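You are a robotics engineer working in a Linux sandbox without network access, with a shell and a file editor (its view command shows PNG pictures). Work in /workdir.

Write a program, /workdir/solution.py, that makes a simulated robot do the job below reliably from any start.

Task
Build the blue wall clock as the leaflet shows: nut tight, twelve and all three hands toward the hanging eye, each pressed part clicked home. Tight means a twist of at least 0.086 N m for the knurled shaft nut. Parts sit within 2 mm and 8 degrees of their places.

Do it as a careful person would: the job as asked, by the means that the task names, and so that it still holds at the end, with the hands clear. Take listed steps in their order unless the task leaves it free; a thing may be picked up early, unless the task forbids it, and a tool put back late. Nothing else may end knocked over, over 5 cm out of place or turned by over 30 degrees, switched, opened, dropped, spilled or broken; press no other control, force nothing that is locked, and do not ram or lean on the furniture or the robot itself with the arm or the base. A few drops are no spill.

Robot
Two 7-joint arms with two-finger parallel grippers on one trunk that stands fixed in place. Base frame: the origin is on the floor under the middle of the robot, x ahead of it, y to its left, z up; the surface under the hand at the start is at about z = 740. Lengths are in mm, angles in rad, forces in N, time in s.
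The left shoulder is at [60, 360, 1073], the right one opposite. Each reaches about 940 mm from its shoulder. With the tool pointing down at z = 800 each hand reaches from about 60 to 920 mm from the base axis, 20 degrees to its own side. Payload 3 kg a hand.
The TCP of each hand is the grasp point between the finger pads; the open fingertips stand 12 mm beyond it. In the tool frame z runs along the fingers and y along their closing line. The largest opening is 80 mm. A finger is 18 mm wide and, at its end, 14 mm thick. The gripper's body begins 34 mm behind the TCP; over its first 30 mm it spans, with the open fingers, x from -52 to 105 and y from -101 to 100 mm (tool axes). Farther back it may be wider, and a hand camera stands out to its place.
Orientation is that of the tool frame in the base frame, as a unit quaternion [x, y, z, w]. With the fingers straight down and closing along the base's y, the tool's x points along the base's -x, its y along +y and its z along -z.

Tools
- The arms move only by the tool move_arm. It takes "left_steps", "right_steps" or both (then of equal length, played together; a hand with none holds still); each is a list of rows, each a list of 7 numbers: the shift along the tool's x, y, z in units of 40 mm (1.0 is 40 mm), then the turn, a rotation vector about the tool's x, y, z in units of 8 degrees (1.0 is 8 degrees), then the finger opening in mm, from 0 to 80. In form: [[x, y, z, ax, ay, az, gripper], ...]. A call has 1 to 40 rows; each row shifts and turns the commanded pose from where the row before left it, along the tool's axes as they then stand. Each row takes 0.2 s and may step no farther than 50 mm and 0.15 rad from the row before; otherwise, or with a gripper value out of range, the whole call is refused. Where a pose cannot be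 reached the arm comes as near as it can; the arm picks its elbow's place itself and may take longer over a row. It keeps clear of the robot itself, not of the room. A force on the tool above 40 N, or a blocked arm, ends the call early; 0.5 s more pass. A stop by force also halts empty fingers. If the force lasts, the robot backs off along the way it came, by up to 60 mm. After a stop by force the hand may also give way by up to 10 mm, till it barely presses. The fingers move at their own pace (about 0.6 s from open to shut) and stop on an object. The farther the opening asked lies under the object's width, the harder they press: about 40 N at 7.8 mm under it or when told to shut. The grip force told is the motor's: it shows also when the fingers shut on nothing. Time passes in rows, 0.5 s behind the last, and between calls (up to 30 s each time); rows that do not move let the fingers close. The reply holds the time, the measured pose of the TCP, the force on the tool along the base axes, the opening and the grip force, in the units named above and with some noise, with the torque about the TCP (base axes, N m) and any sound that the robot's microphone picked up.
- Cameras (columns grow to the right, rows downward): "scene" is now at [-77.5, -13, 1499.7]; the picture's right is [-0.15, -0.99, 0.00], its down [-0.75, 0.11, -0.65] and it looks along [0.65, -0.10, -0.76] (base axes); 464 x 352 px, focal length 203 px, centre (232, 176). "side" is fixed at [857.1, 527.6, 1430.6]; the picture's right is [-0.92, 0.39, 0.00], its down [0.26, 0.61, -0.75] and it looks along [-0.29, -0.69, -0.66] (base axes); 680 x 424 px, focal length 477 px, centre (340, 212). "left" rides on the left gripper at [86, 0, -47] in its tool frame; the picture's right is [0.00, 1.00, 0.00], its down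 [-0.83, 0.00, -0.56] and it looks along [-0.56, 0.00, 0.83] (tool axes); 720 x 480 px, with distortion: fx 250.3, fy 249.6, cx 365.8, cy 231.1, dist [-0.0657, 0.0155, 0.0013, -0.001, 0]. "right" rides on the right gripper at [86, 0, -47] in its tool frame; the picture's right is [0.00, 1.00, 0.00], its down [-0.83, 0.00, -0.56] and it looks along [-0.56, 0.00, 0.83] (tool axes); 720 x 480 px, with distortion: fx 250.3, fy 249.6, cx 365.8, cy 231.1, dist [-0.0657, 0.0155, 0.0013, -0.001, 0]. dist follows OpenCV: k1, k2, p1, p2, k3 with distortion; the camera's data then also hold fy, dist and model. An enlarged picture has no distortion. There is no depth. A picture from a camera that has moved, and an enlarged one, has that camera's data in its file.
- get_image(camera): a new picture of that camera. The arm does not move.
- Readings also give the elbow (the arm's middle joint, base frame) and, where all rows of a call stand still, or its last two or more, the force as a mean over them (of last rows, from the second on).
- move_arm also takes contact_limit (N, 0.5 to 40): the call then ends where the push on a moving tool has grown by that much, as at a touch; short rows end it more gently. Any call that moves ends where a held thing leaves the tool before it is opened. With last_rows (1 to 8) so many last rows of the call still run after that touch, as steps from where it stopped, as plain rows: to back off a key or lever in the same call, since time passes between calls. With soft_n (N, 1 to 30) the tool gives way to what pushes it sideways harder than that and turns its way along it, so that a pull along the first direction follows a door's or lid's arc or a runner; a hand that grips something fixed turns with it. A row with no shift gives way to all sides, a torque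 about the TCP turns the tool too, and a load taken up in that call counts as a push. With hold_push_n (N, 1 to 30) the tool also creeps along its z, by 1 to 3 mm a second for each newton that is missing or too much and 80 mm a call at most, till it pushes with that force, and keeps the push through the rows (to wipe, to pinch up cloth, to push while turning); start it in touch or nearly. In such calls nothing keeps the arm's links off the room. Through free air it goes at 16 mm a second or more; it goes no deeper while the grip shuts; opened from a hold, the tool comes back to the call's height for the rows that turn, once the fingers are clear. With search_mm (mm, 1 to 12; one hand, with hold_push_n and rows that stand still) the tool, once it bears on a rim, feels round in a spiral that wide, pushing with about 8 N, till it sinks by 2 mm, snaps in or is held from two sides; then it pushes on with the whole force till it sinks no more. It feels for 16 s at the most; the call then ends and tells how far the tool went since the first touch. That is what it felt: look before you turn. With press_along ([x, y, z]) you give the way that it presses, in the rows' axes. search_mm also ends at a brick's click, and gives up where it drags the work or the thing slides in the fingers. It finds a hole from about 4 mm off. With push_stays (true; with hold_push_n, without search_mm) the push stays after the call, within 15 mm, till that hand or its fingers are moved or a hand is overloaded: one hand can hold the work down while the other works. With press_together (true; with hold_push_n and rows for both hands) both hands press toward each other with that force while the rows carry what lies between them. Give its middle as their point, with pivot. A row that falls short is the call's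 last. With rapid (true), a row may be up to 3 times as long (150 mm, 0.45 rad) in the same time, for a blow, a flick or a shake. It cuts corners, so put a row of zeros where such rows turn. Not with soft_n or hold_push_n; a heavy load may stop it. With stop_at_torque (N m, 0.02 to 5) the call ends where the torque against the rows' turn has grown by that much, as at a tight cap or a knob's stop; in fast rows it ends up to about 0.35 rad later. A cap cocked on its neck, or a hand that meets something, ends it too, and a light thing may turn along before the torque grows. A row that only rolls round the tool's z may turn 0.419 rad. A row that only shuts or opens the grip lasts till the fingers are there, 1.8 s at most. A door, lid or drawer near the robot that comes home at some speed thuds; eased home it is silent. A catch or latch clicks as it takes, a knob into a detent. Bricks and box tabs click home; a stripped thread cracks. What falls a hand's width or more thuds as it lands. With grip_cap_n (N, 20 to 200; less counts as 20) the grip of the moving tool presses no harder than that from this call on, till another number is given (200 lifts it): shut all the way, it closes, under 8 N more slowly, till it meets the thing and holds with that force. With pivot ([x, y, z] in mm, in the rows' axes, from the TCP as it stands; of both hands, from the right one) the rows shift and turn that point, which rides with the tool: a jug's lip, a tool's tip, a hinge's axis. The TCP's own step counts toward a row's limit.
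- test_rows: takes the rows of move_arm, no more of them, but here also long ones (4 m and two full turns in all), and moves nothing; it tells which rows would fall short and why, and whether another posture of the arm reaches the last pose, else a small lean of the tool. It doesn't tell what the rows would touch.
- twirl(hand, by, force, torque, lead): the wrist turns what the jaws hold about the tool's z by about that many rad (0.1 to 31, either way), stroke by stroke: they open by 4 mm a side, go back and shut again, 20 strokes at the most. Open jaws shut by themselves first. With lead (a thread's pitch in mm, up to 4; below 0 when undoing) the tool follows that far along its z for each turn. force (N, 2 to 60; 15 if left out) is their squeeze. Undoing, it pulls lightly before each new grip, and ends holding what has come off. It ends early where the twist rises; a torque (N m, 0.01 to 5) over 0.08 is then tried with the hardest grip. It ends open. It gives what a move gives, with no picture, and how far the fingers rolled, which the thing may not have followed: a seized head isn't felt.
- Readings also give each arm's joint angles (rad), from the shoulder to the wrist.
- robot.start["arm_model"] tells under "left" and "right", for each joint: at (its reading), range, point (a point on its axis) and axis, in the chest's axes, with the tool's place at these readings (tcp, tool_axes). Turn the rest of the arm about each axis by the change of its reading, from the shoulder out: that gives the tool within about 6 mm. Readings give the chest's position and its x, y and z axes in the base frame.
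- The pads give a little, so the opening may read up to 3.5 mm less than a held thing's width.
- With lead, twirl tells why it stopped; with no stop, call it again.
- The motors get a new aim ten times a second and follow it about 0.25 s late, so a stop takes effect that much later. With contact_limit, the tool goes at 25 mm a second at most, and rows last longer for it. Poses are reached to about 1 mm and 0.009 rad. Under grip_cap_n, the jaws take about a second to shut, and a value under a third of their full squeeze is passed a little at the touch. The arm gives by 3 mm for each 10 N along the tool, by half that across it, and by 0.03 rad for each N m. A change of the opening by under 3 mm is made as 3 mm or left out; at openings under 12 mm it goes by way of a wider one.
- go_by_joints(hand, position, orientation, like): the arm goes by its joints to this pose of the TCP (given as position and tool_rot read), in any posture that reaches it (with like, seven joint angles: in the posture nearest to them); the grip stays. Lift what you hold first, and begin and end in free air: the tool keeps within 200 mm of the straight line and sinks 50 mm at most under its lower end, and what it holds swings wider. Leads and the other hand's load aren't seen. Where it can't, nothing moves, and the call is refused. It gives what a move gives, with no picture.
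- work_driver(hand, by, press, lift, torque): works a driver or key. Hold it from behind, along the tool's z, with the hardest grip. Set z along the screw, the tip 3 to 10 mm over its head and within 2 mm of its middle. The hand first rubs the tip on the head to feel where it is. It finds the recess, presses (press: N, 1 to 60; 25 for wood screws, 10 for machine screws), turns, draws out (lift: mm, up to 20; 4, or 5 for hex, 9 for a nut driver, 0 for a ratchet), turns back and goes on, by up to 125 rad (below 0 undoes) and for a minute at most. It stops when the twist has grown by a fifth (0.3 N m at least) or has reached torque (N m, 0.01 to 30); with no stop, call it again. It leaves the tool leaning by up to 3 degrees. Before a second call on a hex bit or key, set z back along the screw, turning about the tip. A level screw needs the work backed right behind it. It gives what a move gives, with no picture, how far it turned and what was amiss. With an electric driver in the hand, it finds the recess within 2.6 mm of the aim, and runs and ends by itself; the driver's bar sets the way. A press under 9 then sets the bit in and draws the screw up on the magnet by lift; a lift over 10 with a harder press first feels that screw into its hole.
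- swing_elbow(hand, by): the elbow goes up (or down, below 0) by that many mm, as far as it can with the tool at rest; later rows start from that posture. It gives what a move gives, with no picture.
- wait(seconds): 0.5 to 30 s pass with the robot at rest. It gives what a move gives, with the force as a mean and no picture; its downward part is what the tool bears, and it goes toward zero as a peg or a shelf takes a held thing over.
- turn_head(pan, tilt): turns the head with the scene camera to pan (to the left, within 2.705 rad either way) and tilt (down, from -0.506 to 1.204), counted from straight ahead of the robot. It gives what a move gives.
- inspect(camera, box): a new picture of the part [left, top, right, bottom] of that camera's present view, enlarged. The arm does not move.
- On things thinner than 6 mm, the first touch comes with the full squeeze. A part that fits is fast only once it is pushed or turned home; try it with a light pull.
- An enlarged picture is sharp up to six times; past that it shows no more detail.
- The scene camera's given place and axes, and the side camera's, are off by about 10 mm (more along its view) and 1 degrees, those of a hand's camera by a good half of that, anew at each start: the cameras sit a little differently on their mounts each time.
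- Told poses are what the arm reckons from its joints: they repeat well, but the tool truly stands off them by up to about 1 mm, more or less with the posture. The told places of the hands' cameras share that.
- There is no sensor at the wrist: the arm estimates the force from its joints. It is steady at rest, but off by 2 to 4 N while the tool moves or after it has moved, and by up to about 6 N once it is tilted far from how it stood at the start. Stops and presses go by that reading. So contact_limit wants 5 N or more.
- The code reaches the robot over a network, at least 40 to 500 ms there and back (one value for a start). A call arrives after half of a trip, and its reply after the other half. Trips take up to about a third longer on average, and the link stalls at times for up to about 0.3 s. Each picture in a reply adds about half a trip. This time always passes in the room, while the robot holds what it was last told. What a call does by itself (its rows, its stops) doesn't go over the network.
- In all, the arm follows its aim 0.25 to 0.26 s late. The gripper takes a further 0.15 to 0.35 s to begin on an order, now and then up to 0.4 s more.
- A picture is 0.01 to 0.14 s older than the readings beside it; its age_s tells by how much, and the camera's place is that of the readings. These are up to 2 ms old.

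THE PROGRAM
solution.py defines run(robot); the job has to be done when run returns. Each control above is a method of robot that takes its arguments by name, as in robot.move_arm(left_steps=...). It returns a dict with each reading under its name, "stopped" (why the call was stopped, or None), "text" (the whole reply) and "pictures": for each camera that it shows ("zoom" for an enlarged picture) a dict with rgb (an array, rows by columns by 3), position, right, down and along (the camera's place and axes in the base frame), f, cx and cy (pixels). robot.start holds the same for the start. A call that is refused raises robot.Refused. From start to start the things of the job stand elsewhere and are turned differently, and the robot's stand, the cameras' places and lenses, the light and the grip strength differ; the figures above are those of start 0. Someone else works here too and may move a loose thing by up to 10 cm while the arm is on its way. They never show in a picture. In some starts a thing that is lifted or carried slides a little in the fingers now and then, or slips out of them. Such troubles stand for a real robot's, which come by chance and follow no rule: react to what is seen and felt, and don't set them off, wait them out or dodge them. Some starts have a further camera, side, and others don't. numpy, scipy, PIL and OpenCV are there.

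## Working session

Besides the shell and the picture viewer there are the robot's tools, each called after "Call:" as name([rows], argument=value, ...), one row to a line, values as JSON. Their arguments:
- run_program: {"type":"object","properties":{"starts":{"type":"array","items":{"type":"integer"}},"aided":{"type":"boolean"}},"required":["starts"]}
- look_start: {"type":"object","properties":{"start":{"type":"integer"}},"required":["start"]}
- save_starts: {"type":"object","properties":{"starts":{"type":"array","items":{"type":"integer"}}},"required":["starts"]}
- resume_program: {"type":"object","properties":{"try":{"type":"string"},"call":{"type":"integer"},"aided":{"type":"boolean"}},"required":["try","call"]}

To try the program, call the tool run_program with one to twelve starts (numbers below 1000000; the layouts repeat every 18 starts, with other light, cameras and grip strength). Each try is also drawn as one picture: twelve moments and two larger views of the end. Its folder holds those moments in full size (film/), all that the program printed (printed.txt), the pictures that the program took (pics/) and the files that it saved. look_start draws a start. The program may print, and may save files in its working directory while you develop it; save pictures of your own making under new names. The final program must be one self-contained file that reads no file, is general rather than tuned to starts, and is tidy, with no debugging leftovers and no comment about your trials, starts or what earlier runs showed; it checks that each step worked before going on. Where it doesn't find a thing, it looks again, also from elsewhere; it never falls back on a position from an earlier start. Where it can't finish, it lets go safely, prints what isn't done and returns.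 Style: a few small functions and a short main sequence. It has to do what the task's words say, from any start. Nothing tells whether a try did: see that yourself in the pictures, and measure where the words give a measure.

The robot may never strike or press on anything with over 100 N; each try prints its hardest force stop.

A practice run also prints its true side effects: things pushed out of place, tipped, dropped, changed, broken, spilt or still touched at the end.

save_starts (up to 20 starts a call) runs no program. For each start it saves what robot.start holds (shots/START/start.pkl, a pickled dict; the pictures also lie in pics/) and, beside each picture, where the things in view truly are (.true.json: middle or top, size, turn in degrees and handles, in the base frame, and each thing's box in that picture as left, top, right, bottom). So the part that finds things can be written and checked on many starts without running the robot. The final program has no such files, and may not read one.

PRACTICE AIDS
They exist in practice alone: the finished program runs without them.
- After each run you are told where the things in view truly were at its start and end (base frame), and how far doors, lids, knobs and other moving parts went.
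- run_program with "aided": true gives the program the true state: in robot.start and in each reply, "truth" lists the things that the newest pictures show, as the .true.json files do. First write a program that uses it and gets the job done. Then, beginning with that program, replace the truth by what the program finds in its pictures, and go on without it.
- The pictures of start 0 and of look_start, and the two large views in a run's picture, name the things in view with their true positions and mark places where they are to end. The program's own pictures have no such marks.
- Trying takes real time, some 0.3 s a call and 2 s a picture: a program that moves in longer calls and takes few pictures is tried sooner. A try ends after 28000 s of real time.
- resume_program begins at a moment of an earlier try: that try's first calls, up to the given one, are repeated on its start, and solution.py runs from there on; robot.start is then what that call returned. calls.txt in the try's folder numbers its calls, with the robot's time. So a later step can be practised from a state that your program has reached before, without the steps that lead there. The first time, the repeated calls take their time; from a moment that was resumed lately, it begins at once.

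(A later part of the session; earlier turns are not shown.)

```bash
cd /workdir && cat src/a_geom.py src/c_parts.py src/z_debug.py y6.py
```

```text
"""Builds the blue wall clock as its leaflet shows.

Each part is found roughly by its colour and then exactly by fitting a model of its edges to an
enlarged picture of a hand camera. The same fit on the fingers tells how that camera is mounted.
Lengths are in mm, angles in degrees, poses are 4 x 4 matrices. A part's own frame has z up and
y toward twelve o'clock.
"""
import collections
import contextlib
import dataclasses
import itertools
import math
import re

import cv2
import numpy as np
from scipy import ndimage
from scipy.spatial.transform import Rotation


class Trouble(Exception):
    """A step did not work."""


class Missing(Trouble):
    """A part is not where it was."""


class Stuck(Exception):
    """The job cannot go on."""


# ---------------------------------------------------------------- poses

def pose(x=0.0, y=0.0, z=0.0, yaw=0.0, pitch=0.0, roll=0.0):
    m = np.eye(4)
    m[:3, :3] = Rotation.from_euler('ZYX', [yaw, pitch, roll], degrees=True).as_matrix()
    m[:3, 3] = x, y, z
    return m


inv = np.linalg.inv
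norm = np.linalg.norm


def carry(m, points):
    return np.asarray(points, float) @ m[:3, :3].T + m[:3, 3]


def wrap(angle, period=360.0):
    return (angle + period / 2) % period - period / 2


def around(limit, pitch):
    return np.arange(-round(limit / pitch), round(limit / pitch) + 1) * pitch


def yaw_of(m):
    return math.degrees(math.atan2(-m[0, 1], m[1, 1]))


def lean_of(m):
    """How far a part leans from upright."""
    return math.degrees(math.acos(np.clip(m[2, 2], -1, 1)))


def slant_of(tool):
    """How far the fingers are from pointing down."""
    return 180 - lean_of(tool)


def angle_between(a, b):
    return math.degrees(Rotation.from_matrix(a[:3, :3].T @ b[:3, :3]).magnitude())


def level(m):
    return pose(*m[:3, 3], yaw_of(m))


def unrolled(m):
    return pose(*m[:3, 3], math.degrees(math.atan2(m[1, 0], m[0, 0])), -math.degrees(math.asin(m[2, 0])))


def raised(m, dz):
    return pose(z=dz) @ m


def leans(*angles):
    """Turns that lean a thing by these angles, in eight directions."""
    return [pose(yaw=way) @ pose(pitch=angle) @ pose(yaw=-way) for angle in angles for way in range(0, 360, 45)]


def tool_down(point, yaw):
    """The tool pose at a point with the fingers down; at yaw 0 its camera looks ahead."""
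    return pose(*point, yaw, 180)


def upright(tool, point):
    """The tool turned about a point till its fingers point down."""
    turned = tool_down((0, 0, 0), yaw_of(tool))
    return pose(*point - carry(turned, carry(inv(tool), point))) @ turned


def back(tool, distance):
    return tool @ pose(z=-distance)


# ---------------------------------------------------------------- the kit

TABLE = 740.0
FACE = 25.7

FLIP = pose(pitch=180)


@dataclasses.dataclass(eq=False)
class Grip:
    pose: np.ndarray        # of the tool, in the part's frame
    opening: float
    width: float
    leans: tuple = (0, 45)  # it serves for a part that leans by so much
    then: object = None     # the grip with which the other hand takes the part over
    fits: bool = True       # whether the part can be built in with it
    shut: float = 0.0       # the opening asked while it holds


def grips(places, opening, width, **rest):
    """Grips at places (x, y, z, yaw of the tool), each with the hand either way round."""
    return [Grip(tool_down(place[:3], place[3] + turn), opening, width, **rest) for place in places for turn in (0, 180)]


def stud_grips():
    """A fallen stud goes from hand to hand, held by head and pin in turn."""
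    by_head = grips([(0, -4.5, 9.15, 90)], 22, 8.9, leans=(0, 12))
    by_pin = [Grip(FLIP @ tool_down((0, 0, 15), 0), 14, 2.2, (150, 181), grip) for grip in by_head]
    across = [Grip(pose(pitch=-80) @ tool_down((6.5, 0, 8.5), 180), 20, 8.9, (12, 150), grip) for grip in by_pin]
    return by_head + by_pin + across


def hand_grips(hub, blade):
    """A hand that lies on its face is taken over by its blade and laid down the right way up."""
    by_hub = grips([(0, 0, 10.6, 90)], 24, hub)
    by_blade = grips([(0, 22.5, 7.6, 90)], 20, blade, fits=False, shut=max(0.0, blade - 1.1))
    return by_hub + [Grip(FLIP @ first.pose, 24, hub, (135, 181), then) for first, then in zip(by_hub, by_blade)]


def on_wall(radius, z, angles):
    return [(*carry(pose(yaw=angle), (radius, 0, z)), angle + 90) for angle in angles]


@dataclasses.dataclass(eq=False)
class Part:
    name: str
    edges: object
    patches: list
    rest: float             # height of its origin over the table where it lies ready
    top: float              # height of its patches over its origin
    grips: list
    seat: np.ndarray        # its pose in the finished clock's case
    hover: float = 0.0      # so far over its seat it is clear of everything
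    rim: float = 0.0        # no higher over its seat it has entered
    push: tuple = ()        # where on it the fingertips press it home, and their opening
    period: int = 360       # turned by so much it is the same; 0 if it is round
    margin: float = 58.0    # the room that it, or what it lies on, takes on the table
    squeeze: float = 200.0
    soft: float = 0.0       # the fingers may squash it by so much more than usual
    tight: bool = False     # it is felt into its seat and pressed home in the fingers
    clicks: int = 1
    rolls: bool = False
    lies: tuple = tuple(leans(14))  # how else than level it may come to lie
    doubt: float = 0.0      # it may lie so much higher or lower than thought, and then also aslant
    view: View = None       # the picture that it was found in
    pose: np.ndarray = None
    source: np.ndarray = None
    stand: np.ndarray = None
    astray: bool = False    # it has fallen or been moved, and may lie among other things
    inside: bool = False
    home: bool = False
    sounds: list = dataclasses.field(default_factory=list)

    def __post_init__(self):
        self.outline = self.edges(np.array([0.0, -1.0, 300.0]))[:, :3]
        self.size = norm(self.outline[:, :2], axis=1).max()
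        self.twins = [pose(yaw=angle) for angle in range(0, 360, self.period or 15)]

    def distance(self, point):
        """How far beside the part a point lies."""
        hull = cv2.convexHull(carry(self.pose, self.outline)[:, :2].astype(np.float32))
        return -cv2.pointPolygonTest(hull, (float(point[0]), float(point[1])), True)

    def ways_in(self, frame):
        """The poses in which it is right in a clock at this pose."""
        return [frame @ self.seat @ twin for twin in self.twins[:1 if self.seat[:2, 3].any() else None]]

    def grip_at(self, m, grip):
        """The tool's pose for a grip; a small round part is taken from straight above even if it leans."""
        return m @ grip.pose if self.period else upright(m @ grip.pose, m[:3, 3])

    def fit_grips(self):
        """The grips that serve for it as it lies."""
        return [grip for grip in self.grips if grip.leans[0] <= lean_of(self.pose) < grip.leans[1]]

    def variants(self, m, eye, depth, pitch):
        """How it may lie otherwise than at a pose: higher or lower along a line of sight, or aslant."""
        ray = carry(inv(m), eye) / (eye[2] - m[2, 3])
        lies = [pose()] + [inv(m) @ level(m) @ lie for lie in (pose(), *self.lies) if self.doubt]
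        return [pose(*rise * ray) @ lie for rise in around(depth, pitch) if m[2, 3] + rise > TABLE - 5 for lie in lies]

    def patience(self):
        return 3 * len(self.lies) if self.doubt > 10 else 0

    def slack(self, side=2.0):
        """How far a fit may move it: along x, y and z, and about these."""
        spread, tilt = self.doubt / 5, 5 * bool(self.doubt)
        return side + spread, side + spread, 1.5 + spread, tilt, tilt, max(tilt, 2 * bool(self.period))


def kit():
    """The parts in the leaflet's order."""
    ring = dict(rest=19.5, period=0, clicks=0, lies=leans(18, 36))
    washer = dict(ring, top=1, squeeze=20)
    slants = [end @ pose(pitch=slant) for end in (pose(), pose(-16.1, yaw=180)) for slant in range(-30, 31, 10)]
    hand = dict(rest=21.2, top=-0.6, rim=2.4, tight=True, lies=leans(14) + [pose(roll=-3.5) @ FLIP])
    fallen = [pose(yaw=way, pitch=lean) for lean in (49, 90, 135) for way in range(0, 360, 20)] + [FLIP]
    return [
        Part('case', case_edges, [Patch(BROWN, 64)], 0, 14, grips(on_wall(65, 25, (0, -90, 180)), 18, 4.4), np.eye(4),
             margin=90),
        Part('movement', movement_edges,
             [Patch(BLACK, 27), Patch(WHITE, 4, 0, (0, 21), (0, 33)), Patch(WHITE, 3, 0, (21, -4)),
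              Patch(WHITE, 2.5, 0, (-21.5, -3))], 0, 17, grips([(0, 0, 30, 0), (0, 0, 30, 90)], 24, 6.7),
             pose(z=4.3), hover=11, rim=3.5, push=((0, 0, 17.5), 13), margin=45),
        Part('battery', battery_edges, [Patch(LEAF, 6, 0, (-19, 0), (3, 0)), Patch(BRASS, 6.5, 0, (16.5, 0))], 11, 3,
             grips([(15.5, 0, 9, 0), (-15.5, 0, 9, 0)], 24, 12.9) + grips([(0, 3, 11, 90), (0, -3, 11, 90)], 62, 49),
             pose(0, -18.2, 12.6), hover=20, rim=14.5, push=((0, -2.3, 7), 0), margin=30, rolls=True,
             lies=slants, doubt=6, astray=True),
        Part('rubber washer', rubber_edges, [Patch(SCARLET, 10.5, 4.5)], grips=grips([(0, 0, 6.5, 0)], 30, 20.7),
             seat=pose(z=21.8), hover=22, rim=9, soft=3, push=((0, 0, 1.7), 11), **washer),
        Part('dial', dial_edges, [Patch(BLUE, 62)], 14, 8,
             grips(on_wall(62.9, 21.25, [a for a in range(0, 360, 30) if a % 90]), 14, 1.2), pose(z=FACE),
             hover=19, rim=2.5, push=((0, 0, 0), 14), margin=66, clicks=0),
        Part('brass washer', brass_edges, [Patch(SHINY, 9.5, 4.5)], grips=grips([(0, 0, 7.1, 0)], 30, 18.6),
             seat=pose(z=FACE + 0.2), hover=18, rim=5.9, push=((0, 0, 1.2), 11), **washer),
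        Part('nut', nut_edges, [Patch(WHITE, 8.5, 4.3)], top=5, grips=grips([(0, 0, 10, 0)], 28, 16.3),
             seat=pose(z=FACE + 0.8), hover=17.5, rim=6.3, **ring),
        *(Part(f'stud at {hour}', stud_edges, [Patch(SHINY, 4.5)], 24.15, 2.85, stud_grips(),
               pose(yaw=-30 * hour) @ pose(0, 51.05, FACE + 2.85), hover=8, rim=3.3, push=((0, -4.5, 2.85), 0), period=0,
               lies=fallen)
          for hour in (12, 3, 6, 9)),
        Part('short hand', short_edges, [Patch(WHITE, 3.5, 0, (0, 7), (0, 28)), Patch(WHITE, 6, 2.5)],
             grips=hand_grips(10.4, 6.9), seat=pose(z=FACE + 9.2), hover=11.5, push=((0, 0, 1.1), 7.5), **hand),
        Part('long hand', long_edges, [Patch(WHITE, 2.6, 0, (0, 7), (0, 46)), Patch(WHITE, 5.3, 2)],
             grips=hand_grips(8.9, 5.1), seat=pose(z=FACE + 12.5), hover=8.5, push=((0, 0, 1.1), 5.5), **hand),
        Part('sweep hand', sweep_edges, [Patch(SCARLET, 1.3, 0, (0, 6), (0, 48)), Patch(SCARLET, 4.3)],
             grips=hand_grips(7.4, 0.6), seat=pose(z=FACE + 16.7), hover=5, push=((0, 0, 1.9), 0), **hand),
        Part('bezel', bezel_edges, [Patch(BRASS, 67, 60)], 0.5, 12, grips([(78.5, 0, 15, 0)], 20, 7.4),
             pose(z=FACE + 9.2), hover=15, rim=5, push=((0, 0, 13), 60), period=180, margin=84, clicks=2)]


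# ---- development only
import pickle, time, traceback, sys
_LOG = open('log.txt', 'w'); _N = [0]; _SEEN = []
def say(*a):
    print(*[np.round(x, 2) if isinstance(x, (np.ndarray, float)) else x for x in a], file=_LOG, flush=True)
_print = print
def print(*a, **k):
    _print(*a, **k)
    if 'file' not in k: say('!!', *a)
import warnings; warnings.filterwarnings('ignore', 'Gimbal')
def ps(m):
    r = Rotation.from_matrix(m[:3, :3]).as_euler('ZYX', degrees=True)
    if abs(r[2]) > 90: r = Rotation.from_matrix((m @ pose(pitch=180))[:3, :3]).as_euler('ZYX', degrees=True)
    return '[%.2f %.2f %.2f | %.1f %.1f %.1f]' % (*m[:3, 3], *r)
class Spy:
    def __init__(self, robot): self._r = robot; self.start = robot.start; self.Refused = robot.Refused; self.truth = {}
    def __getattr__(self, name):
        def call(**kw):
            rep = getattr(self._r, name)(**kw); _N[0] += 1; self.last = rep; self.kw = kw
            if name == 'inspect':
                self.zoom = _N[0]
                h = re.findall('heard.*', rep['text'])
                if h: say('  inspect', h)
            return rep
        return call
_read = Arm.read
def _r(self, reply):
    _read(self, reply)
    if reply is not self.robot.start:
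        extra = [l for l in reply['text'].split('\n') if l and not re.match(r'(time|left_|right_|chest|head |left joints|right joints|truth|stops so far)', l)]
        opts = ' '.join(f'{k[:7]}={v}' for k, v in self.robot.kw.items() if not k.endswith('steps'))
        say(f"  #{_N[0]} t{reply['time']:.1f} {self.side[0]}", ps(self.tool), 'w%.1f/%.0f' % (self.width, self.opening), 'g%.0f' % reply[self.side + '_gripper_force'], 'F', *self.force.round(1), 'Mz', reply[self.side + '_moment'][2], 'Q' + ','.join('%.1f' % q for q in reply[self.side + '_joint angles']), opts, '|', ' | '.join(extra)[:300])
    return reply
Arm.read = _r
_vinit = View.__init__
def _vi(self, picture, tool, mount, opening=None):
    _vinit(self, picture, tool, mount, opening); self.meta = dict(call=_N[0], tool=tool.copy(), mount=mount, opening=opening, f=picture['f'], cx=picture['cx'], cy=picture['cy']); _LAST[0] = self
_LAST = [None]
View.__init__ = _vi
def _note(kind, name, view, m, agree, **kw):
    _SEEN.append(dict(view.meta, kind=kind, name=name, m=m, agree=agree, **kw)); pickle.dump(_SEEN, open('seen.pkl', 'wb'))
_see = see
def see(arm, part, guess, within, *a, **k):
    t0 = time.time(); m, agree, sight = _see(arm, part, guess, within, *a, **k)
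    who = sys._getframe(1).f_code.co_name
    if who == 'spot': who = sys._getframe(2).f_code.co_name
    say(f'see#{_N[0]} {who} {part.name}', ps(m), 'q%.2f' % agree, 'moved', ps(inv(guess) @ m), '%.1fs' % (time.time() - t0))
    _note(who, part.name, sight[0], m, agree, guess=guess); return m, agree, sight
_sih = see_in_hand
def see_in_hand(arm, part):
    g0 = arm.grasp; _sih(arm, part); v = _LAST[0]
    q = fit([(v, part.edges)], arm.grasp, (.01,) * 3 + (0,) * 3, .1)[1]
    say(f'hand#{_N[0]} {part.name}', ps(pose(pitch=180) @ arm.grasp), 'q%.2f' % q, 'was', ps(pose(pitch=180) @ g0), 'free', fit([(v, part.edges)], arm.grasp, (3, 3, 3, 0, 0, 0), 1)[0][:3, 3]); _note('hand', part.name, v, arm.grasp, q, guess=g0)
_lp = likely_poses
def likely_poses(view, part, centre, radius):
    out = _lp(view, part, centre, radius); _note('wide', part.name, view, np.eye(4), 0, centre=centre, radius=radius)
    say(f'likely#{_N[0]} {part.name} r{radius}', [(round(float(s), 2), int(m[0, 3]), int(m[1, 3])) for s, m in sorted(out, key=lambda p: -p[0])[:6]]); return out
_cal = Arm.calibrate
def _c(self):
    ok = _cal(self); say('cal', self.side, ok, ps(inv(CAMERA) @ self.mount)); return ok
Arm.calibrate = _c
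_B = [None]
def _state(bench):
    return dict(call=_N[0], arm=bench.arm.side, built=[p.name for p in bench.built], parts={p.name: (p.pose, p.source, p.home, p.inside, p.doubt, p.stand, p.sounds, p.astray) for p in bench.parts},
                arms={a.side: dict(mount=a.mount, opening=a.opening, lens={k: v for k, v in a.lens.items() if k != 'rgb'}, grasp=a.grasp, held_width=a.held_width, hold=a.hold and a.hold.__dict__ | dict(then=None)) for a in bench.arms})
_STATES = {}
def _wrap(name):
    f = globals()[name]
    def g(bench, *a, **k):
        _B[0] = bench; tag = f"{name} {getattr(a[0], 'name', '')}"
        say(f'==== #{_N[0]}', tag, 'clock', ps(bench.case.pose))
        _STATES[_N[0], tag] = _state(bench); pickle.dump(_STATES, open('states.pkl', 'wb'))
        out = f(bench, *a, **k)
        if name == 'recover' and 'truth' in bench.arm.robot.last: say('   truth', [(t['name'], t['centre'], t['yaw'], t['tilt']) for t in bench.arm.robot.last['truth'] if t['name'].split()[-1] == a[0].name.split()[0 if 'stud' in a[0].name else -1] or a[0].name in t['name']])
        if name == 'fasten': say('   sounds', a[0].name, a[0].sounds)
        if name == 'height_in_seat': say('   check z %.2f' % out)
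        if name == 'grab': say('   grabbed', ps(a[0].pose), 'cost %.0f' % a[1].cost, a[1].arm.side)
        return out
    globals()[name] = g
for _n in 'build_in grab draw_nearer insert push_home screw_down fasten height_in_seat recover hand_over'.split(): _wrap(_n)
def _off(name):
    f = getattr(Arm, name)
    def g(self, *a, **k):
        out = f(self, *a, **k); b = _B[0]
        if b and len(b.built) < 15 and (name != 'stay' or 'search_mm' in k):
            p = b.parts[len(b.built)]
            if self.grasp is not None:
                d = inv(b.seat(p)) @ self.tool @ self.grasp
                if norm(d[:3, 3]) < 40: say(f'   off after {name}', ps(d))
            elif name != 'settle':
                d = inv(b.seat(p)) @ self.tool @ pose(z=TIP)
                if norm(d[:3, 3]) < 40: say(f'   tips after {name}', ps(d))
        return out
    setattr(Arm, name, g)
for _n in 'settle lower stay press'.split(): _off(_n)
def restore(robot, run_dir, call):
    S = [s for (c, tag), s in pickle.load(open(f'/workdir/runs/{run_dir}/states.pkl', 'rb')).items() if c == call][0]
    _N[0] = call; rep = robot.wait(seconds=.5)
    robot.start = dict(rep, pictures={k: a['lens'] for k, a in S['arms'].items()})
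    bench = Bench(robot)
    for a in bench.arms:
        a.__dict__.update(S['arms'][a.side])
        if a.side == S['arm']: bench.arm = a
    for p in bench.parts: p.pose, p.source, p.home, p.inside, p.doubt, p.stand, p.sounds, p.astray = S['parts'][p.name]
    for p in bench.parts: p.view = View(dict(rgb=np.zeros((9, 9, 3)), f=1, cx=1, cy=1), np.eye(4), np.eye(4))
    bench.built = [p for p in bench.parts if p.name in S['built']]; _B[0] = bench
    return bench
_run = run
def run(robot):
    try: main(Spy(robot))
    except BaseException: say(traceback.format_exc()); raise
main = _run

def which(robot):
    for k in range(18):
        s = pickle.load(open(f'/workdir/shots/{k}/start.pkl', 'rb'))
        if np.allclose(s['left_position'], robot.start['left_position'], atol=.3) and np.allclose(s['right_position'], robot.start['right_position'], atol=.3): return k

TRUE = {'stud':'hour stud','short':'short clock hand','long':'long clock hand','sweep':'sweep hand', 'nut': 'knurled shaft nut', 'brass': 'brass shaft washer', 'rubber': 'rubber shaft washer', 'battery': 'clock battery', 'bezel': 'glazed clock bezel'}
def truth(arm, part, near):
    T = [t for t in arm.robot.wait(seconds=.5).get('truth', []) if t['name'] == TRUE.get(part.name.split()[0])]
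    if T:
        t = min(T, key=lambda t: norm(t['centre'] - near)); say('TRUTH', part.name, t['centre'], 'yaw', t['yaw'], 'tilt', t['tilt'], 'in tool', carry(inv(arm.tool), t['centre']))
_take = Arm.take
def take(self, part, grip):
    try: _take(self, part, grip)
    finally:
        if self.tool[2, 3] > 850:
            self.robot.get_image(camera=self.side)
            truth(self, part, part.pose[:3, 3]); say('   believed', ps(part.pose), 'in tool', carry(inv(self.tool), part.pose[:3, 3]))
Arm.take = take

DROP = [None]
_play = Arm.play
def play(self, rows, **options):
    if DROP[0] is not None and self.grasp is not None and sys._getframe(3).f_code.co_name == 'travel':
        k = min(len(rows) - 1, int(len(rows) * DROP[0])); DROP[0] = None; say('INJECT drop at row', k, 'of', len(rows))
        rows = [[*map(float, row), self.opening if i < k else min(80., self.width + 8)] for i, row in enumerate(rows[:k + 3])]
        self.read(self.robot.move_arm(**{f'{self.side}_steps': rows}, **options)); self.opening = rows[-1][-1]
        raise Missing('injected')
    return _play(self, rows, **options)
Arm.play = play

def upset(bench, part, how):
    pick(bench, part, []); arm = bench.arm
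    if how == 'flip':
        g = [g for g in part.grips if g.then and np.allclose(g.pose, FLIP @ arm.hold.pose)][0].then
        arm.hold = dataclasses.replace(arm.hold, then=dataclasses.replace(g, pose=FLIP @ g.pose))
        hand_over(bench, part); arm = bench.arm
        arm.grasp = arm.grasp @ FLIP; m = bench.free_place(part); arm.grasp = arm.grasp @ FLIP
        lay_down(arm, part, m @ FLIP)
    else:
        m = bench.free_place(part); t = raised(holding(arm, part, m), 38)
        arm.travel(t); arm.move(t @ pose(pitch=how[1])); arm.stay(.4); arm.grasp = None; arm.grip(arm.width + 6); part.pose = m; arm.move(raised(t, 30))
    recover(bench, part, [Missing()])

def pinches(bench, part):
    pick(bench, part, []); arm = bench.arm; m = raised(bench.free_place(part), -1)
    lay_down(arm, part, m)
    for shut, push in [(19.2, 5), (19.2, 12), (18.7, 5), (19.6, 5), (18.2, 5), (19.0, 20), (19.4, 12), (18.9, 0)]:
        arm.opening = 30.0; t = min((p for p in bench.takings(part) if p.arm is arm), key=cost_of)
        part.pose = sight_up(arm, part, t.first, part.grip_at(t.first, t.grip))
        goal = tool_down(part.pose[:3, 3], yaw_of(part.pose)) @ pose(0, 0, -TIP)
        arm.move(raised(goal, 10)); arm.settle(raised(goal, 8)); arm.lower(11, 1.5, 6)
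        if push: arm.stay(1, hold_push_n=push)
        else: arm.ease()
        arm.grip(shut); arm.stay(.6); w0 = arm.width; f0 = arm.robot.last[arm.side + '_gripper_force']
        arm.ease(); arm.lift(9, step=3); w1 = arm.width; arm.lift(20)
        here = arm.tool; arm.move(pose(-30, 0, 30) @ here, here); arm.robot.get_image(camera=arm.side)
        say('PINCH', (shut, push), 'width', w0, w1, arm.width, 'force', f0, arm.robot.last[arm.side + '_gripper_force']); truth(arm, part, arm.tool[:3, 3])
        arm.move(raised(goal, 3)); arm.grip(30); arm.lift(20)

PLANS = {3: {'stud at 12': ('tilt', 60), 'stud at 3': ('tilt', 35), 'long hand': 'flip'},
         4: {'stud at 12': ('tilt', 45), 'stud at 6': .3, 'short hand': 'flip', 'sweep hand': 'flip'},
         5: {'brass washer': 'pinch'},
         7: {'nut': .5, 'stud at 12': .8, 'stud at 9': .5, 'sweep hand': 'flip'},
         8: {'stud at 3': .65, 'stud at 6': ('tilt', 70), 'short hand': .5, 'long hand': .8},
         9: {'rubber washer': .7, 'stud at 12': .4, 'stud at 3': .9, 'long hand': 'flip', 'sweep hand': .6}}
def main(robot):
    k = which(robot); say('START', k); plan = PLANS.get(k, {}); inner = build_in
    if k == 5:
        bench = Bench(robot); bench.survey(); globals()['room_needed'] = lambda *a: None; _B[0] = bench
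        return pinches(bench, bench.parts[5])
    def injected(bench, part):
        how = plan.get(part.name)
        try:
            if how is not None: say('TRIAL', part.name, how)
            if isinstance(how, float): DROP[0] = how
            elif how:
                try: upset(bench, part, how)
                except Trouble as e: print('UPSET FAILED', e); recover(bench, part, [e])
            inner(bench, part)
        except (Stuck, Trouble) as e:
            if how is None: raise
            print('GAVE UP', part.name, e); bench.arm.release(); part.inside = True; bench.built.append(part)
    globals()['build_in'] = injected
    _run(robot)
```

```bash
cd /workdir && cat src/b_vision.py src/b_where.py src/c_models.py
```

```text
# ---------------------------------------------------------------- edge models and their fit
# A model is an array with a row for each point of an edge: place, tangent, and the colour that
# the left of the tangent has more of than the right (ANY: unknown).

ANY = (0.0, 0.0, 0.0)
LIGHT = (0.58, 0.58, 0.58)
DARK = (-0.58, -0.58, -0.58)
PALE = (0.2, 0.5, 0.85)
RED = (0.75, -0.45, -0.45)
GREEN = (-0.7, 0.7, 0.0)
GOLD = (0.7, 0.45, -0.55)


def line(a, b, colour=ANY, gap=1.0):
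    a, b = np.array(a, float), np.array(b, float)
    n = max(2, round(norm(b - a) / gap))
    places = a + np.outer(np.linspace(0.12, 0.88, n), b - a)
    return np.c_[places, np.tile([*(b - a) / norm(b - a), *colour], (n, 1))]


def outline(corners, z, colour=ANY, gap=1.0):
    """A level polygon, its corners counter-clockwise; the colour is that of its inside."""
    pairs = zip(corners, [*corners[1:], corners[0]])
    return np.vstack([line((*a, z), (*b, z), colour, gap) for a, b in pairs])


def circle(radius, z, colour=ANY, n=40, at=(0, 0), middle=0.0, span=360.0):
    """A level circle, or an arc about the direction middle; the colour is that of its inside."""
    a = np.radians(middle + span * ((np.arange(n) + 0.5) / n - 0.5))
    c, s = np.cos(a), np.sin(a)
    return np.c_[at[0] + radius * c, at[1] + radius * s, np.full(n, z), -s, c, np.zeros(n),
                 np.tile(colour, (n, 1))]


def bearing(eye, at=(0, 0)):
    return math.degrees(math.atan2(eye[1] - at[1], eye[0] - at[0]))


def disc(radius, bottom, top, eye, colour, n=16):
    """The outline of an upright cylinder as seen from the eye."""
    return np.vstack([circle(radius, top, colour, n, middle=bearing(eye) + 180, span=165),
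                      circle(radius, bottom, colour, n, middle=bearing(eye), span=165)])


def mirrored(edges):
    """The edges and their image across the y axis."""
    return np.vstack([edges, edges * [-1, 1, 1, 1, -1, -1, 1, 1, 1]])


def placed(m, edges):
    return np.c_[carry(m, edges[:, :3]), edges[:, 3:6] @ m[:3, :3].T, edges[:, 6:]]


class View:
    """A picture without distortion, taken from the hand at a pose of the tool."""

    def __init__(self, picture, tool, mount, opening=None):
        self.rgb = cv2.GaussianBlur(picture['rgb'].astype(np.float32), (0, 0), 0.7)
        self.f = picture['f']
        self.centre = np.array([picture['cx'], picture['cy']]) - 0.5
        self.camera = tool @ mount
        self.eye = self.camera[:3, 3]
        self.tool, self.opening = tool, opening

    def pixels(self, points):
        q = (np.asarray(points, float) - self.eye) @ self.camera[:3, :3]
        return self.centre + self.f * q[..., :2] / np.maximum(q[..., 2:], 1.0)

    def scale(self, point):
        """Pixels to the mm at a point."""
        return self.f / max(20.0, (point - self.eye) @ self.camera[:3, 2])

    def shows(self, uv, margin=3):
        size = np.array(self.rgb.shape[1::-1])
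        return ((uv > margin) & (uv < size - 1 - margin)).all(-1)

    def clear(self, points):
        """Which of the points the fingers do not hide."""
        if self.opening is None:
            return np.ones(len(points), bool)
        eye, points = carry(inv(self.tool), self.eye), carry(inv(self.tool), points)
        hidden = np.zeros(len(points), bool)
        for x in (9, 3, -3, -9):
            share = (x - eye[0]) / np.minimum(points[:, 0] - eye[0], -1e-3)
            _, y, z = (eye + share[:, None] * (points - eye)).T
            beside = np.abs(y) - self.opening / 2
            hidden |= (share < 1.01) & (z < 12.5) & (beside > -0.4) & (beside < 15.5 + (-6 - z).clip(0) * 0.8)
        return ~hidden

    def sample(self, uv, image=None):
        flat = uv.reshape(len(uv), -1, 2).astype(np.float32)
        image = self.rgb if image is None else image
        values = cv2.remap(image, flat, None, cv2.INTER_LINEAR, borderMode=cv2.BORDER_REPLICATE)
        return values.reshape(*uv.shape[:-1], -1)

    def edges(self, model, m):
        """The edges of a model at a pose that the picture can show."""
        edges = placed(m, model(carry(inv(m), self.eye)))
        seen = self.clear(edges[:, :3]) & self.shows(self.pixels(edges[:, :3]))
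        return edges[seen] if seen.mean() > 0.2 else edges

    def project(self, edges):
        """Pixels of the edge points, and the unit normals to the left of their tangents."""
        uv = self.pixels(edges[..., :3])
        along = self.pixels(edges[..., :3] + 0.05 * edges[..., 3:6]) - uv
        along /= norm(along, axis=-1, keepdims=True) + 1e-9
        return uv, along[..., ::-1] * [1, -1]

    def edge_offsets(self, edges, reach):
        """For each edge point: pixels to the picture's edge along its normal, and its strength."""
        uv, normal = self.project(edges)
        steps = np.arange(-math.ceil(reach) - 2, math.ceil(reach) + 3)
        across = uv[:, None] + steps[:, None] * normal[:, None]
        along = normal[:, None, ::-1] * [1, -1]
        profile = sum(self.sample(across + k * along) for k in (-2, 0, 2)) / 3
        rise = contrast(profile[:, 2:] - profile[:, :-2], edges[:, None, 6:])
        before, peak, after = rise[:, :-2], rise[:, 1:-1], rise[:, 2:]
        merit = np.sqrt(peak.clip(0)) * np.exp(-0.7 * (steps[2:-2] / reach) ** 2)
        pick = np.arange(len(uv)), (merit * (peak >= before) * (peak >= after)).argmax(1)
        before, peak, after = before[pick], peak[pick], after[pick]
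        fraction = 0.5 * (after - before) / np.maximum(2 * peak - before - after, 1e-3)
        strength = ((peak - 3) / 7).clip(0, 1) * (peak >= before) * (peak >= after) * self.shows(uv)
        return steps[2:-2][pick[1]] + fraction.clip(-1, 1), strength, uv, normal

    def scan(self, model, poses, step):
        """How well a model's edges lie on the picture's at each of many poses, a step apart."""
        blur = max(1.0, 0.45 * step * self.scale(poses[len(poses) // 2][:3, 3]))
        soft = cv2.GaussianBlur(self.rgb, (0, 0), blur) * blur * 2.5
        dv, du = np.gradient(soft, axis=(0, 1))
        scores = []
        for _, group in itertools.groupby(poses, key=lambda m: m[:3, :3].round(3).tobytes()):
            group = np.array(list(group))
            middle = group[len(group) // 2]
            edges = self.edges(model, middle)
            edges = edges[::1 + len(edges) // 160]
            normal = self.project(edges)[1]
            uv = self.pixels(edges[:, :3] + (group[:, None, :3, 3] - middle[:3, 3]))
            rise = contrast(self.sample(uv, du) * normal[:, :1] + self.sample(uv, dv) * normal[:, 1:], edges[:, 6:])
            scores.append((rise / (np.abs(rise) + 25) * self.shows(uv)).mean(1))
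        return np.concatenate(scores)


def contrast(change, colour):
    return np.where(colour.any(-1), (change * colour).sum(-1), 0.8 * norm(change, axis=-1))


def fit(sights, start, slack, reach=2.0):
    """Moves a pose till the models lie on the edges of their views; sights are (view, model).

    A model is a function of the camera's place in the part's frame. slack is how far the pose
    may be expected to move: x, y, z, and the turns about these. Returns the pose and the share
    of the edge points that the pictures bear out.
    """
    m, moved = start.copy(), np.zeros(6)
    prior = np.diag(1 / (np.r_[slack[:3], np.radians(slack[3:])] + 1e-5) ** 2)
    for shrink in (1, 1, 0.6, 0.6, 0.35, 0.35, 0.2, 0, 0, 0):
        rows, errors, weights, agree = [], [], [], []
        for view, model in sights:
            edges = view.edges(model, m)
            scale = view.scale(edges[:, :3].mean(0))
            width = max(3.0, reach * shrink * scale)
            offset, strength, uv, normal = view.edge_offsets(edges, width)
            slope = np.stack([((view.pixels(edges[:, :3] + d) - uv) * normal).sum(1) * 100
                              for d in np.eye(3) / 100], 1)
            rows.append(np.c_[slope, np.cross(edges[:, :3] - m[:3, 3], slope)])
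            errors.append(offset)
            weights.append(strength / (1 + (offset / (0.33 * width)) ** 2) ** 2 / (0.33 * width) ** 2)
            agree.append((strength > 0.3) & (np.abs(offset) < max(1.3, 0.12 * scale)))
        rows, errors, weights = np.vstack(rows), np.concatenate(errors), np.concatenate(weights)
        step = np.linalg.solve(rows.T * weights @ rows + prior, rows.T * weights @ errors - prior @ moved)
        moved += step
        m[:3, 3] += step[:3]
        m[:3, :3] = Rotation.from_rotvec(step[3:]).as_matrix() @ m[:3, :3]
    return m, np.concatenate(agree).mean()


def meet(eyes, points):
    """Where the lines of sight from some eyes through some points meet."""
    across = [np.eye(3) - np.outer(ray, ray) / (ray @ ray) for ray in np.subtract(points, eyes)]
    return np.linalg.solve(sum(across), sum(a @ eye for a, eye in zip(across, eyes)))


def locate(sights, guess, within, slack, turns=(np.eye(4),), step=1.0, patience=0):
    """Searches so many mm along x, y and z around a guess, with these turns, and fits the best.

    As long as no fit is good, up to patience more turns are fitted.
    """
    shifts = np.array(list(itertools.product(*(around(limit, step) for limit in within))))
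    poses = np.repeat([guess @ turn for turn in turns], len(shifts), 0)
    poses[:, :3, 3] += np.tile(shifts, (len(turns), 1))
    scores = sum(view.scan(model, poses, step) for view, model in sights)
    tried = []
    for m in poses[np.argsort(-scores)[:200]]:
        if all(norm(m[:3, 3] - t[:3, 3]) > 2.1 * step or norm(m[:3, :3] - t[:3, :3]) > 0.3 for t in tried):
            tried.append(m)
    found = [fit(sights, m, slack, 1.5 * step) for m in tried[:4]]
    each = scores.reshape(len(turns), -1).argmax(1) + np.arange(0, len(poses), len(shifts))
    for m in poses[each[np.argsort(-scores[each])[:patience]]]:
        if max(agree for _, agree in found) < 0.75:
            found.append(fit(sights, m, slack, 1.5 * step))
    return max(found, key=lambda pair: pair[1])


# ---------------------------------------------------------------- colour patches and their search
# A tint is log(red / green), log(blue / green) and the log of the brightness over the mat's.

BROWN = [(0.4, -0.28, -0.4), (0.39, -0.32, -0.05)]
BLUE = [(-0.24, 0.61, -0.07)]
BLACK = [(0.05, -0.06, -0.65), (0.05, -0.06, -0.35)]
LEAF = [(-0.5, -0.4, 0.1)]
SCARLET = [(1.2, -0.18, 0.05), (0.9, -0.22, 0.05), (0.6, -0.15, 0.4)]
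WHITE = [(0.05, -0.09, 0.95)]
BRASS = [(0.24, -0.8, 0.55), (0.05, -0.65, 0.9), (0.25, -1.1, 0.4)]
SHINY = BRASS + [(0.27, -0.8, 0.1), (0.35, -0.95, -0.35), (0.02, -0.35, 1.05)]

Patch = collections.namedtuple('Patch', 'tints radius hole start end', defaults=(0, (0, 0), None))


def patch_weights(patch, points):
    """A patch is what lies within its radius of a point or line; it counts against its surroundings."""
    way = np.subtract(patch.end or patch.start, patch.start)
    share = ((points - patch.start) @ way / max(way @ way, 1e-9)).clip(0, 1)
    distance = norm(points - patch.start - share[..., None] * way, axis=-1)
    inside = (distance >= patch.hole) & (distance <= patch.radius)
    around = (distance > patch.radius + 2) & (distance < patch.radius * 1.2 + 7) | (distance < patch.hole - 2)
    return inside / inside.sum() - around / around.sum()


def likely_poses(view, part, centre, radius):
    """Where a part's patches match the picture, within a radius of a centre and at its height: (score, pose)."""
    pitch = 1.0 if radius < 200 else 1.5
    grid = lambda half: np.dstack(np.meshgrid(*[around(half, pitch)] * 2))
    floor, window = grid(radius) + centre[:2], grid(part.size + 15)
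    uv = view.pixels(np.dstack([floor, np.full(floor.shape[:2], centre[2] + part.top)]))
    logs, shown = np.log(view.sample(uv) + 6), view.shows(uv)
    grey = shown & (np.ptp(logs, axis=-1) < 0.2) & (floor[..., 0] > centre[0])
    usual = np.percentile(logs[grey], 40) if grey.any() else logs.mean()
    tints = np.dstack([logs[..., 0] - logs[..., 1], logs[..., 2] - logs[..., 1], logs.mean(-1) - usual])
    alike = lambda tint: np.exp(-(((tints - tint) / (0.2, 0.25, 0.45)) ** 2).sum(-1)) * shown
    turns = np.arange(0, 360, 10 if len(part.patches) > 1 else 360)
    scores = 1.0
    for patch in part.patches:
        likeness = np.max([alike(tint) for tint in patch.tints], 0).astype(np.float32)
        kernels = [patch_weights(patch, window @ pose(yaw=turn)[:2, :2]) for turn in turns]
        matches = np.array([cv2.filter2D(likeness, -1, kernel) for kernel in kernels])
        scores = scores * (matches.clip(0) + 0.03) ** (1 / len(part.patches))
    best = scores.max(0)
    peaks = np.argwhere((best == ndimage.maximum_filter(best, 21)) & (best > 0.13))
    return [(best[i, j], pose(*floor[i, j], centre[2], turns[scores[:, i, j].argmax()])) for i, j in peaks]


# ---------------------------------------------------------------- the things' shapes

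EYE = 85.5


def fingers(opening):
    """The edges of both fingers, in the tool's frame."""
    one = placed(pose(y=opening / 2), np.vstack([
        line((8.95, 9.43, -6), (8.75, 9.5, 9.6), DARK), line((9.2, 14.18, -6), (8.7, 14.3, 9.6), LIGHT, 2),
        line((6.9, 9, 10.83), (5.85, 0.5, 11.38), DARK), line((-8.7, 8.03, -6.37), (9, 8.03, -6.37), DARK, 1.2),
        line((-8.7, 0, -5.86), (-8.7, 8, -6.06), DARK), line((8.3, 23.58, -18), (9.8, 15.18, -6), DARK, 2)]))
    return lambda eye: np.vstack([one, one * [1, -1, 1, -1, 1, -1, 1, 1, 1]])


def block(left, right, front, back, bottom, top, eye, colour, gap):
    """The outline of an upright box: the foot of each side that faces the eye, else its top."""
    corners = [(left, front), (right, front), (right, back), (left, back), (left, front)]
    faces = eye[1] < front, eye[0] > right, eye[1] > back, eye[0] < left
    return np.vstack([line((*a, bottom if seen else top), (*b, bottom if seen else top), colour, gap)
                      for a, b, seen in zip(corners, corners[1:], faces)])


def behind_wall(edges, eye, radius, top):
    """Leaves out the edges that a round wall hides."""
    share = ((top - edges[:, 2:3]) / (eye[2] - edges[:, 2:3])).clip(0, 1)
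    return edges[norm(edges[:, :2] + share * (eye[:2] - edges[:, :2]), axis=1) < radius - 0.5]


def case_outside(eye):
    return np.vstack([circle(67.9, 23, ANY, 30, middle=bearing(eye) + 180, span=200),
                      circle(10.9, 21.5, GOLD, 20, (0, EYE), 90, 240)])


def case_edges(eye):
    ribs = [(-31.6, -28.6, -27, 27), (28.6, 31.6, -27, 27), (-27, 27, -31.6, -28.6), (-27, -9, 28.6, 31.6),
            (9, 27, 28.6, 31.6)]
    inside = np.vstack([mirrored(circle(2.13, 22, DARK, 8, (38.1, 38.15))),
                        *(block(*rib, 5.7, 11.9, eye, LIGHT, 5) for rib in ribs)])
    return np.vstack([case_outside(eye), circle(62.2, 23, DARK, 40), behind_wall(inside, eye, 62.2, 23)])


def movement_edges(eye):
    arm = [(3.98, 0.91), (0.91, 0.91), (0.91, 3.98)]
    plus = [(20.83 + x * c - y * s, -3.81 + x * s + y * c) for c, s in ((1, 0), (0, 1), (-1, 0), (0, -1))
            for x, y in arm]
    return np.vstack([
        outline(plus, 17.5, LIGHT), outline([(-24.48, -4.49), (-18.61, -4.49), (-18.61, -1.69), (-24.48, -1.69)], 17.5, LIGHT, 0.7),
        line((-7, 16.68, 17.5), (-1, 16.68, 17.5), LIGHT), line((1, 16.68, 17.5), (7, 16.68, 17.5), LIGHT),
        line((-2.46, 20, 17.5), (-2.46, 26, 17.5), LIGHT), line((-4.44, 24, 17.5), (-4.44, 20, 17.5), LIGHT),
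        circle(4, 17.5, GOLD, 10, middle=bearing(eye), span=160),
        outline([(-27.8, -10.85), (27.8, -10.85), (27.8, 27.8), (-27.8, 27.8)], 17.5, ANY, 6)])


def battery_edges(eye):
    """Its x axis runs toward the yellow plus end."""
    near = math.atan2(eye[2], eye[1])
    half = math.acos(min(1.0, 7.1 / math.hypot(eye[1], eye[2])))
    side = lambda x, a: (x, 7.1 * math.cos(near + a), 7.1 * math.sin(near + a))
    ring = lambda x, colour, seen=True: placed(pose(x, yaw=90, roll=90), circle(
        6.95, 0, colour, 16, middle=math.degrees(near) + (0 if seen else 180), span=120))
    sleeves = (-24, 8.9, GREEN), (8.9, 23, GOLD)
    flanks = [line(side(b, -half), side(a, -half), colour, 2) for a, b, colour in sleeves]
    flanks += [line(side(a, half), side(b, half), colour, 2) for a, b, colour in sleeves]
    return np.vstack([*flanks, ring(8.9, (0.9, 0.4, -0.1)), ring(-25, ANY, eye[0] > -25), ring(23.8, ANY, eye[0] < 23.8)])


def rubber_edges(eye):
    return np.vstack([disc(10.9, 0, 1.7, eye, RED), circle(4.55, 1.7, tuple(-np.array(RED)), 10, middle=bearing(eye), span=140)])


def brass_edges(eye):
    return np.vstack([disc(9.85, 0, 1.2, eye, ANY), circle(4.6, 1.2, ANY, 10, middle=bearing(eye), span=140)])


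def nut_edges(eye):
    return np.vstack([circle(8.6, 5.5, ANY, 16, middle=bearing(eye) + 180, span=150), circle(4.3, 5.5, ANY, 20)])


def dial_edges(eye):
    """Its origin lies in the face."""
    tick = outline([(-1.08, 49.33), (1.08, 49.33), (1.08, 57.13), (-1.08, 57.13)], 0, LIGHT, 2)
    ring = np.vstack([circle(5.15, 0, LIGHT, 8, (0, 51.08), -90, 220), circle(1.8, 0, DARK, 6, (0, 51.08))])
    marks = [placed(pose(yaw=30 * hour), tick if hour % 3 else ring) for hour in range(12)]
    for x, y in ((18.7, 32), (-2.8, 37), (-21.5, 32.3), (-15.7, 32.3), (-35, 18.7)):
        marks += [line((x + 0.8, y - 2.5, 0), (x + 0.8, y + 2.5, 0), LIGHT, 1.2),
                  line((x - 0.8, y + 1.5, 0), (x - 0.8, y - 2.5, 0), LIGHT, 1.2)]
    return np.vstack([behind_wall(np.vstack(marks), eye, 63.7, 20.25), circle(62.1, 20.25, DARK, 24),
                      circle(63.7, 20.25, ANY, 12, middle=bearing(eye) + 180, span=160)])


def stud_edges(eye):
    """Its origin lies in the middle of its head."""
    radii, heights = (0.8, 1.73, 1.73, 5.5, 5.5, 4.3), (-8.05, -7.1, -2.82, -2.8, 1.62, 2.85)
    edges = np.vstack([circle(r, z, ANY, round(4 + 4 * r)) for r, z in zip(radii, heights)])
    if norm(eye[:2]) > 0.3 * abs(eye[2]):
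        flanks = np.vstack([line((radii[k], 0, heights[k]), (radii[k], 0, heights[k + 1])) for k in (1, 3)])
        edges = np.vstack([edges, placed(pose(yaw=bearing(eye) + 90), mirrored(flanks))])
    rays = edges[:, None, :3] + np.outer(np.arange(0.5, 12, 0.5), eye / norm(eye))
    hidden = norm(rays[..., :2], axis=-1) < np.interp(rays[..., 2], heights, radii, 0, 0) - 0.05
    return edges[~hidden.any(1)]


def hand_edges(radius, height, bore, blade, colour):
    """A hand with its origin 1.4 mm over its hub's foot; blade is the right half of its outline."""
    def edges(eye):
        above = eye[2] > 0
        inside = np.multiply(colour, 1 if above else -1)
        far, near, face = (-1.4, height - 1.4, -0.6) if above else (height - 1.4, -1.4, -1.4)
        half = np.vstack([line((*a, face), (*b, face), inside, 3) for a, b in zip(blade, blade[1:])])
        return np.vstack([disc(radius, far, near, eye, inside), circle(bore, near, ANY, 12 if bore else 0), mirrored(half)])

    return edges


short_edges = hand_edges(6.05, 2.75, 2.8, [(2.82, 9), (4.08, 25.1), (0, 35.1)], PALE)
long_edges = hand_edges(5.34, 2.8, 1.92, [(2.08, 9), (3.14, 37.5), (0, 52.6)], PALE)
sweep_edges = hand_edges(4.35, 3.5, 0, [(0.74, 9), (1.14, 38.2), (0, 56.8)], RED)


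def bezel_edges(eye):
    lugs = np.vstack([block(a, b, -3.5, 3.5, 1.5, 13.8, eye, GOLD, 2) for a, b in ((-82.7, -68), (68, 82.7))])
    return np.vstack([circle(67.6, 12.5, GOLD, 48), circle(59.46, 13, tuple(-np.array(GOLD)), 48),
                      lugs[np.abs(lugs[:, 0]) > 69]])
```

```bash
cd /workdir && cat mock2.py; cat mx.sh mk.sh lg.sh at.sh ed.py; ls runs | tail -30
```

```text
"""kinematic dry run with perfect sight"""
import sys, pickle, json, glob, time
from lib import *
NAMES={'case':('wooden clock case',-13.5),'movement':('quartz clock movement',-5),'battery':('clock battery',0),'rubber':('rubber shaft washer',0),'dial':('blue dial pan',0),'brass':('brass shaft washer',0),'nut':('knurled shaft nut',0),'stud':('hour stud',0),'short':('short clock hand',-15),'long':('long clock hand',-23.5),'sweep':('sweep hand',-19),'bezel':('glazed clock bezel',0)}
def things(s):
    T={}
    for f in glob.glob(f'/workdir/shots/{s}/pics/*.true.json'):
        for t in json.load(open(f))['things']: T[t['name'],tuple(t['centre'])]=t
    return list(T.values())
def true_poses(T,part):
    n,dy=NAMES[part.name.split()[0]]
    return [pose(*t['centre'][:2],t['centre'][2] if part.rolls else TABLE+part.rest,t['yaw'])@pose(y=dy) for t in T if t['name']==n]
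if __name__=='__main__':
  import lib
  G=lib.__dict__
  class Robot:
    class Refused(Exception): pass
    def __init__(s,k):
        s.start=pickle.load(open(f'/workdir/shots/{k}/start.pkl','rb')); s.r={a:b for a,b in s.start.items() if a!='pictures'}; s.r.update(text='',stopped=None); s.t=0; s.n=0; s.span=0; s.w=0; s.tw=[0,0]
    def move_arm(s,**kw):
        s.t+=.7; s.n+=1
        for h in('left','right'):
            rows=kw.get(h+'_steps',[]); assert len(rows)<=40
            for row in rows:
                json.dumps(row); assert norm(row[:3])<=1.25 and (norm(row[3:6])*8<=8.59 or not any(row[:5]) and row[5]<3) and 0<=row[6]<=80,row
                q=Rot.from_quat(s.r[h+'_tool_rot']); s.r[h+'_position']=np.array(s.r[h+'_position'])+q.apply(np.array(row[:3])*40)
                s.r[h+'_tool_rot']=(q*Rot.from_rotvec(np.radians(np.array(row[3:6])*8))).as_quat(); s.r[h+'_gripper_width']=row[6] or s.w; s.t+=.2
                s.span=max(s.span,norm(s.r[h+'_position'][:2]-[60,360 if h=='left' else -360]))
        return dict(s.r,text='heard: snap' if 'search_mm' in kw or 'contact_limit' in kw else '')
  for k in [int(a) for a in sys.argv[1:]] or range(18):
    BB=[None]; bi=G.setdefault('_bi',Bench.__init__); Bench.__init__=lambda s,r:(BB.__setitem__(0,s),bi(s,r))[1]
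    T=things(k); R=Robot(k); out=[]; spin=[0]
    def seek(arm,part,near,free=lambda p:1):
        part.view=None
        arm.travel(arm.near(tool_down((*near[:2], TABLE + 270), 0) @ pose(pitch=15), 640))
        return [m for m in true_poses(T,part) if free(m[:2,3])][0]
    def see(arm,part,guess,within,turn=5,variants=0,depth=0,side=2):
        assert not(part.name in('case','movement') and BB[0].dial.inside),part.name
        if turn==40: spin[0]+=1; guess=guess@pose(yaw=35 if spin[0]<31 else -10)
        return raised(guess,2-depth if depth else 0),1,(type('V',(),dict(eye=(arm.tool@arm.mount)[:3,3])),None)
    g0=G.setdefault('_grab',G['grab']); d0=G.setdefault('_dn',G['draw_nearer'])
    def grab(b,p,plan,*a): R.w=plan.grip.width; out.append(f'{p.name[:3]}{plan.arm.side[0].upper()}{plan.cost:.0f}'); g0(b,p,plan,*a)
    def dn(b,s): out.append(f'DRAG{s[:2,3].astype(int).tolist()}'); d0(b,s)
    G.update(clutter=lambda *a:0,seek=seek,see=see,see_in_hand=lambda *a:None,fit=lambda s,m,*a:(m,1),grab=grab,draw_nearer=dn); Arm.calibrate=lambda s:True
    st=G.setdefault('_stay',Arm.stay)
    def stay(self,sec,**kw):
        if 'search_mm' in kw: self.lift(-13 if R.w==16.3 else -3)
        st(self,sec,**kw)
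    Arm.stay=stay
    t0=time.time(); G['run'](R); print(k,f'{R.t:.0f}s {R.n} calls span {R.span:.0f} cpu {time.time()-t0:.0f}',' '.join(out))
#!/bin/bash
cd /workdir; cat src/[a-f]_*.py src/z_debug.py "$@" > solution.py; python3 -m py_compile solution.py
#!/bin/bash
cat "$@" > /workdir/solution.py
#!/bin/bash
# lg.sh RUN FROMCALL TOCALL
awk -v a=$2 -v b=${3:-99999} '{ if (match($0,/#[0-9]+/)) n=substr($0,RSTART+1,RLENGTH-1)+0; if (n>=a && n<=b) print }' runs/${1/_/_start}/log.txt | sed -E 's/ Mz [-0-9.]*//; '"${Q:+#}"'s/ Q[-0-9.,]*//
 s/stopped in row ([0-9]+) \((left|right) hand\): the force on the tool changed by as much as was asked; the commanded pose is now the measured one/TOUCH/; s/; the commanded pose is now the measured one//; s/ moved \[/ d[/; s/ [0-9.]+s$//; s/ +\| *$//; s/([0-9]\.[0-9])0 /\1 /g; s/ t[0-9.]+ / /; s/ -?0\.[0-4] -?0\.[0-4]\]/]/g' | cut -c1-${W:-200}
#!/bin/bash
# at.sh RUN PATTERN FROM TO [nth]: log around a pattern's call number
n=$(awk -v p="$2" -v k=${5:-1} '{ if (match($0,/#[0-9]+/)) n=substr($0,RSTART+1,RLENGTH-1)+0; if (index($0,p) && ++c==k) {print n; exit} }' runs/${1/_/_start}/log.txt)
./lg.sh $1 $((n+$3)) $((n+$4)) | sed -E 's/ free \[.*//; s/stopped in row ([0-9]+) \((left|right) hand\): the force on the tool changed.*/TOUCH/; s/ clock \[.*//'
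def sub(f,a,b,n=1):
    f='/workdir/src/'+[x for x in __import__('os').listdir('/workdir/src') if x.startswith(f)][0]
    s=open(f).read(); assert s.count(a)>=1,(f,a); assert n==0 or s.count(a)==n,(f,a,s.count(a)); open(f,'w').write(s.replace(a,b))
020_start108
020_start109
020_start110
020_start113
020_start114
020_start116
020_start121
020_start122
020_start123
020_start125
020_start3
020_start7
021_start3
021_start4
021_start5
021_start7
021_start8
021_start9
022_start126
022_start127
022_start128
022_start139
022_start141
022_start143
022_start3
022_start4
022_start5
022_start7
022_start8
022_start9
```

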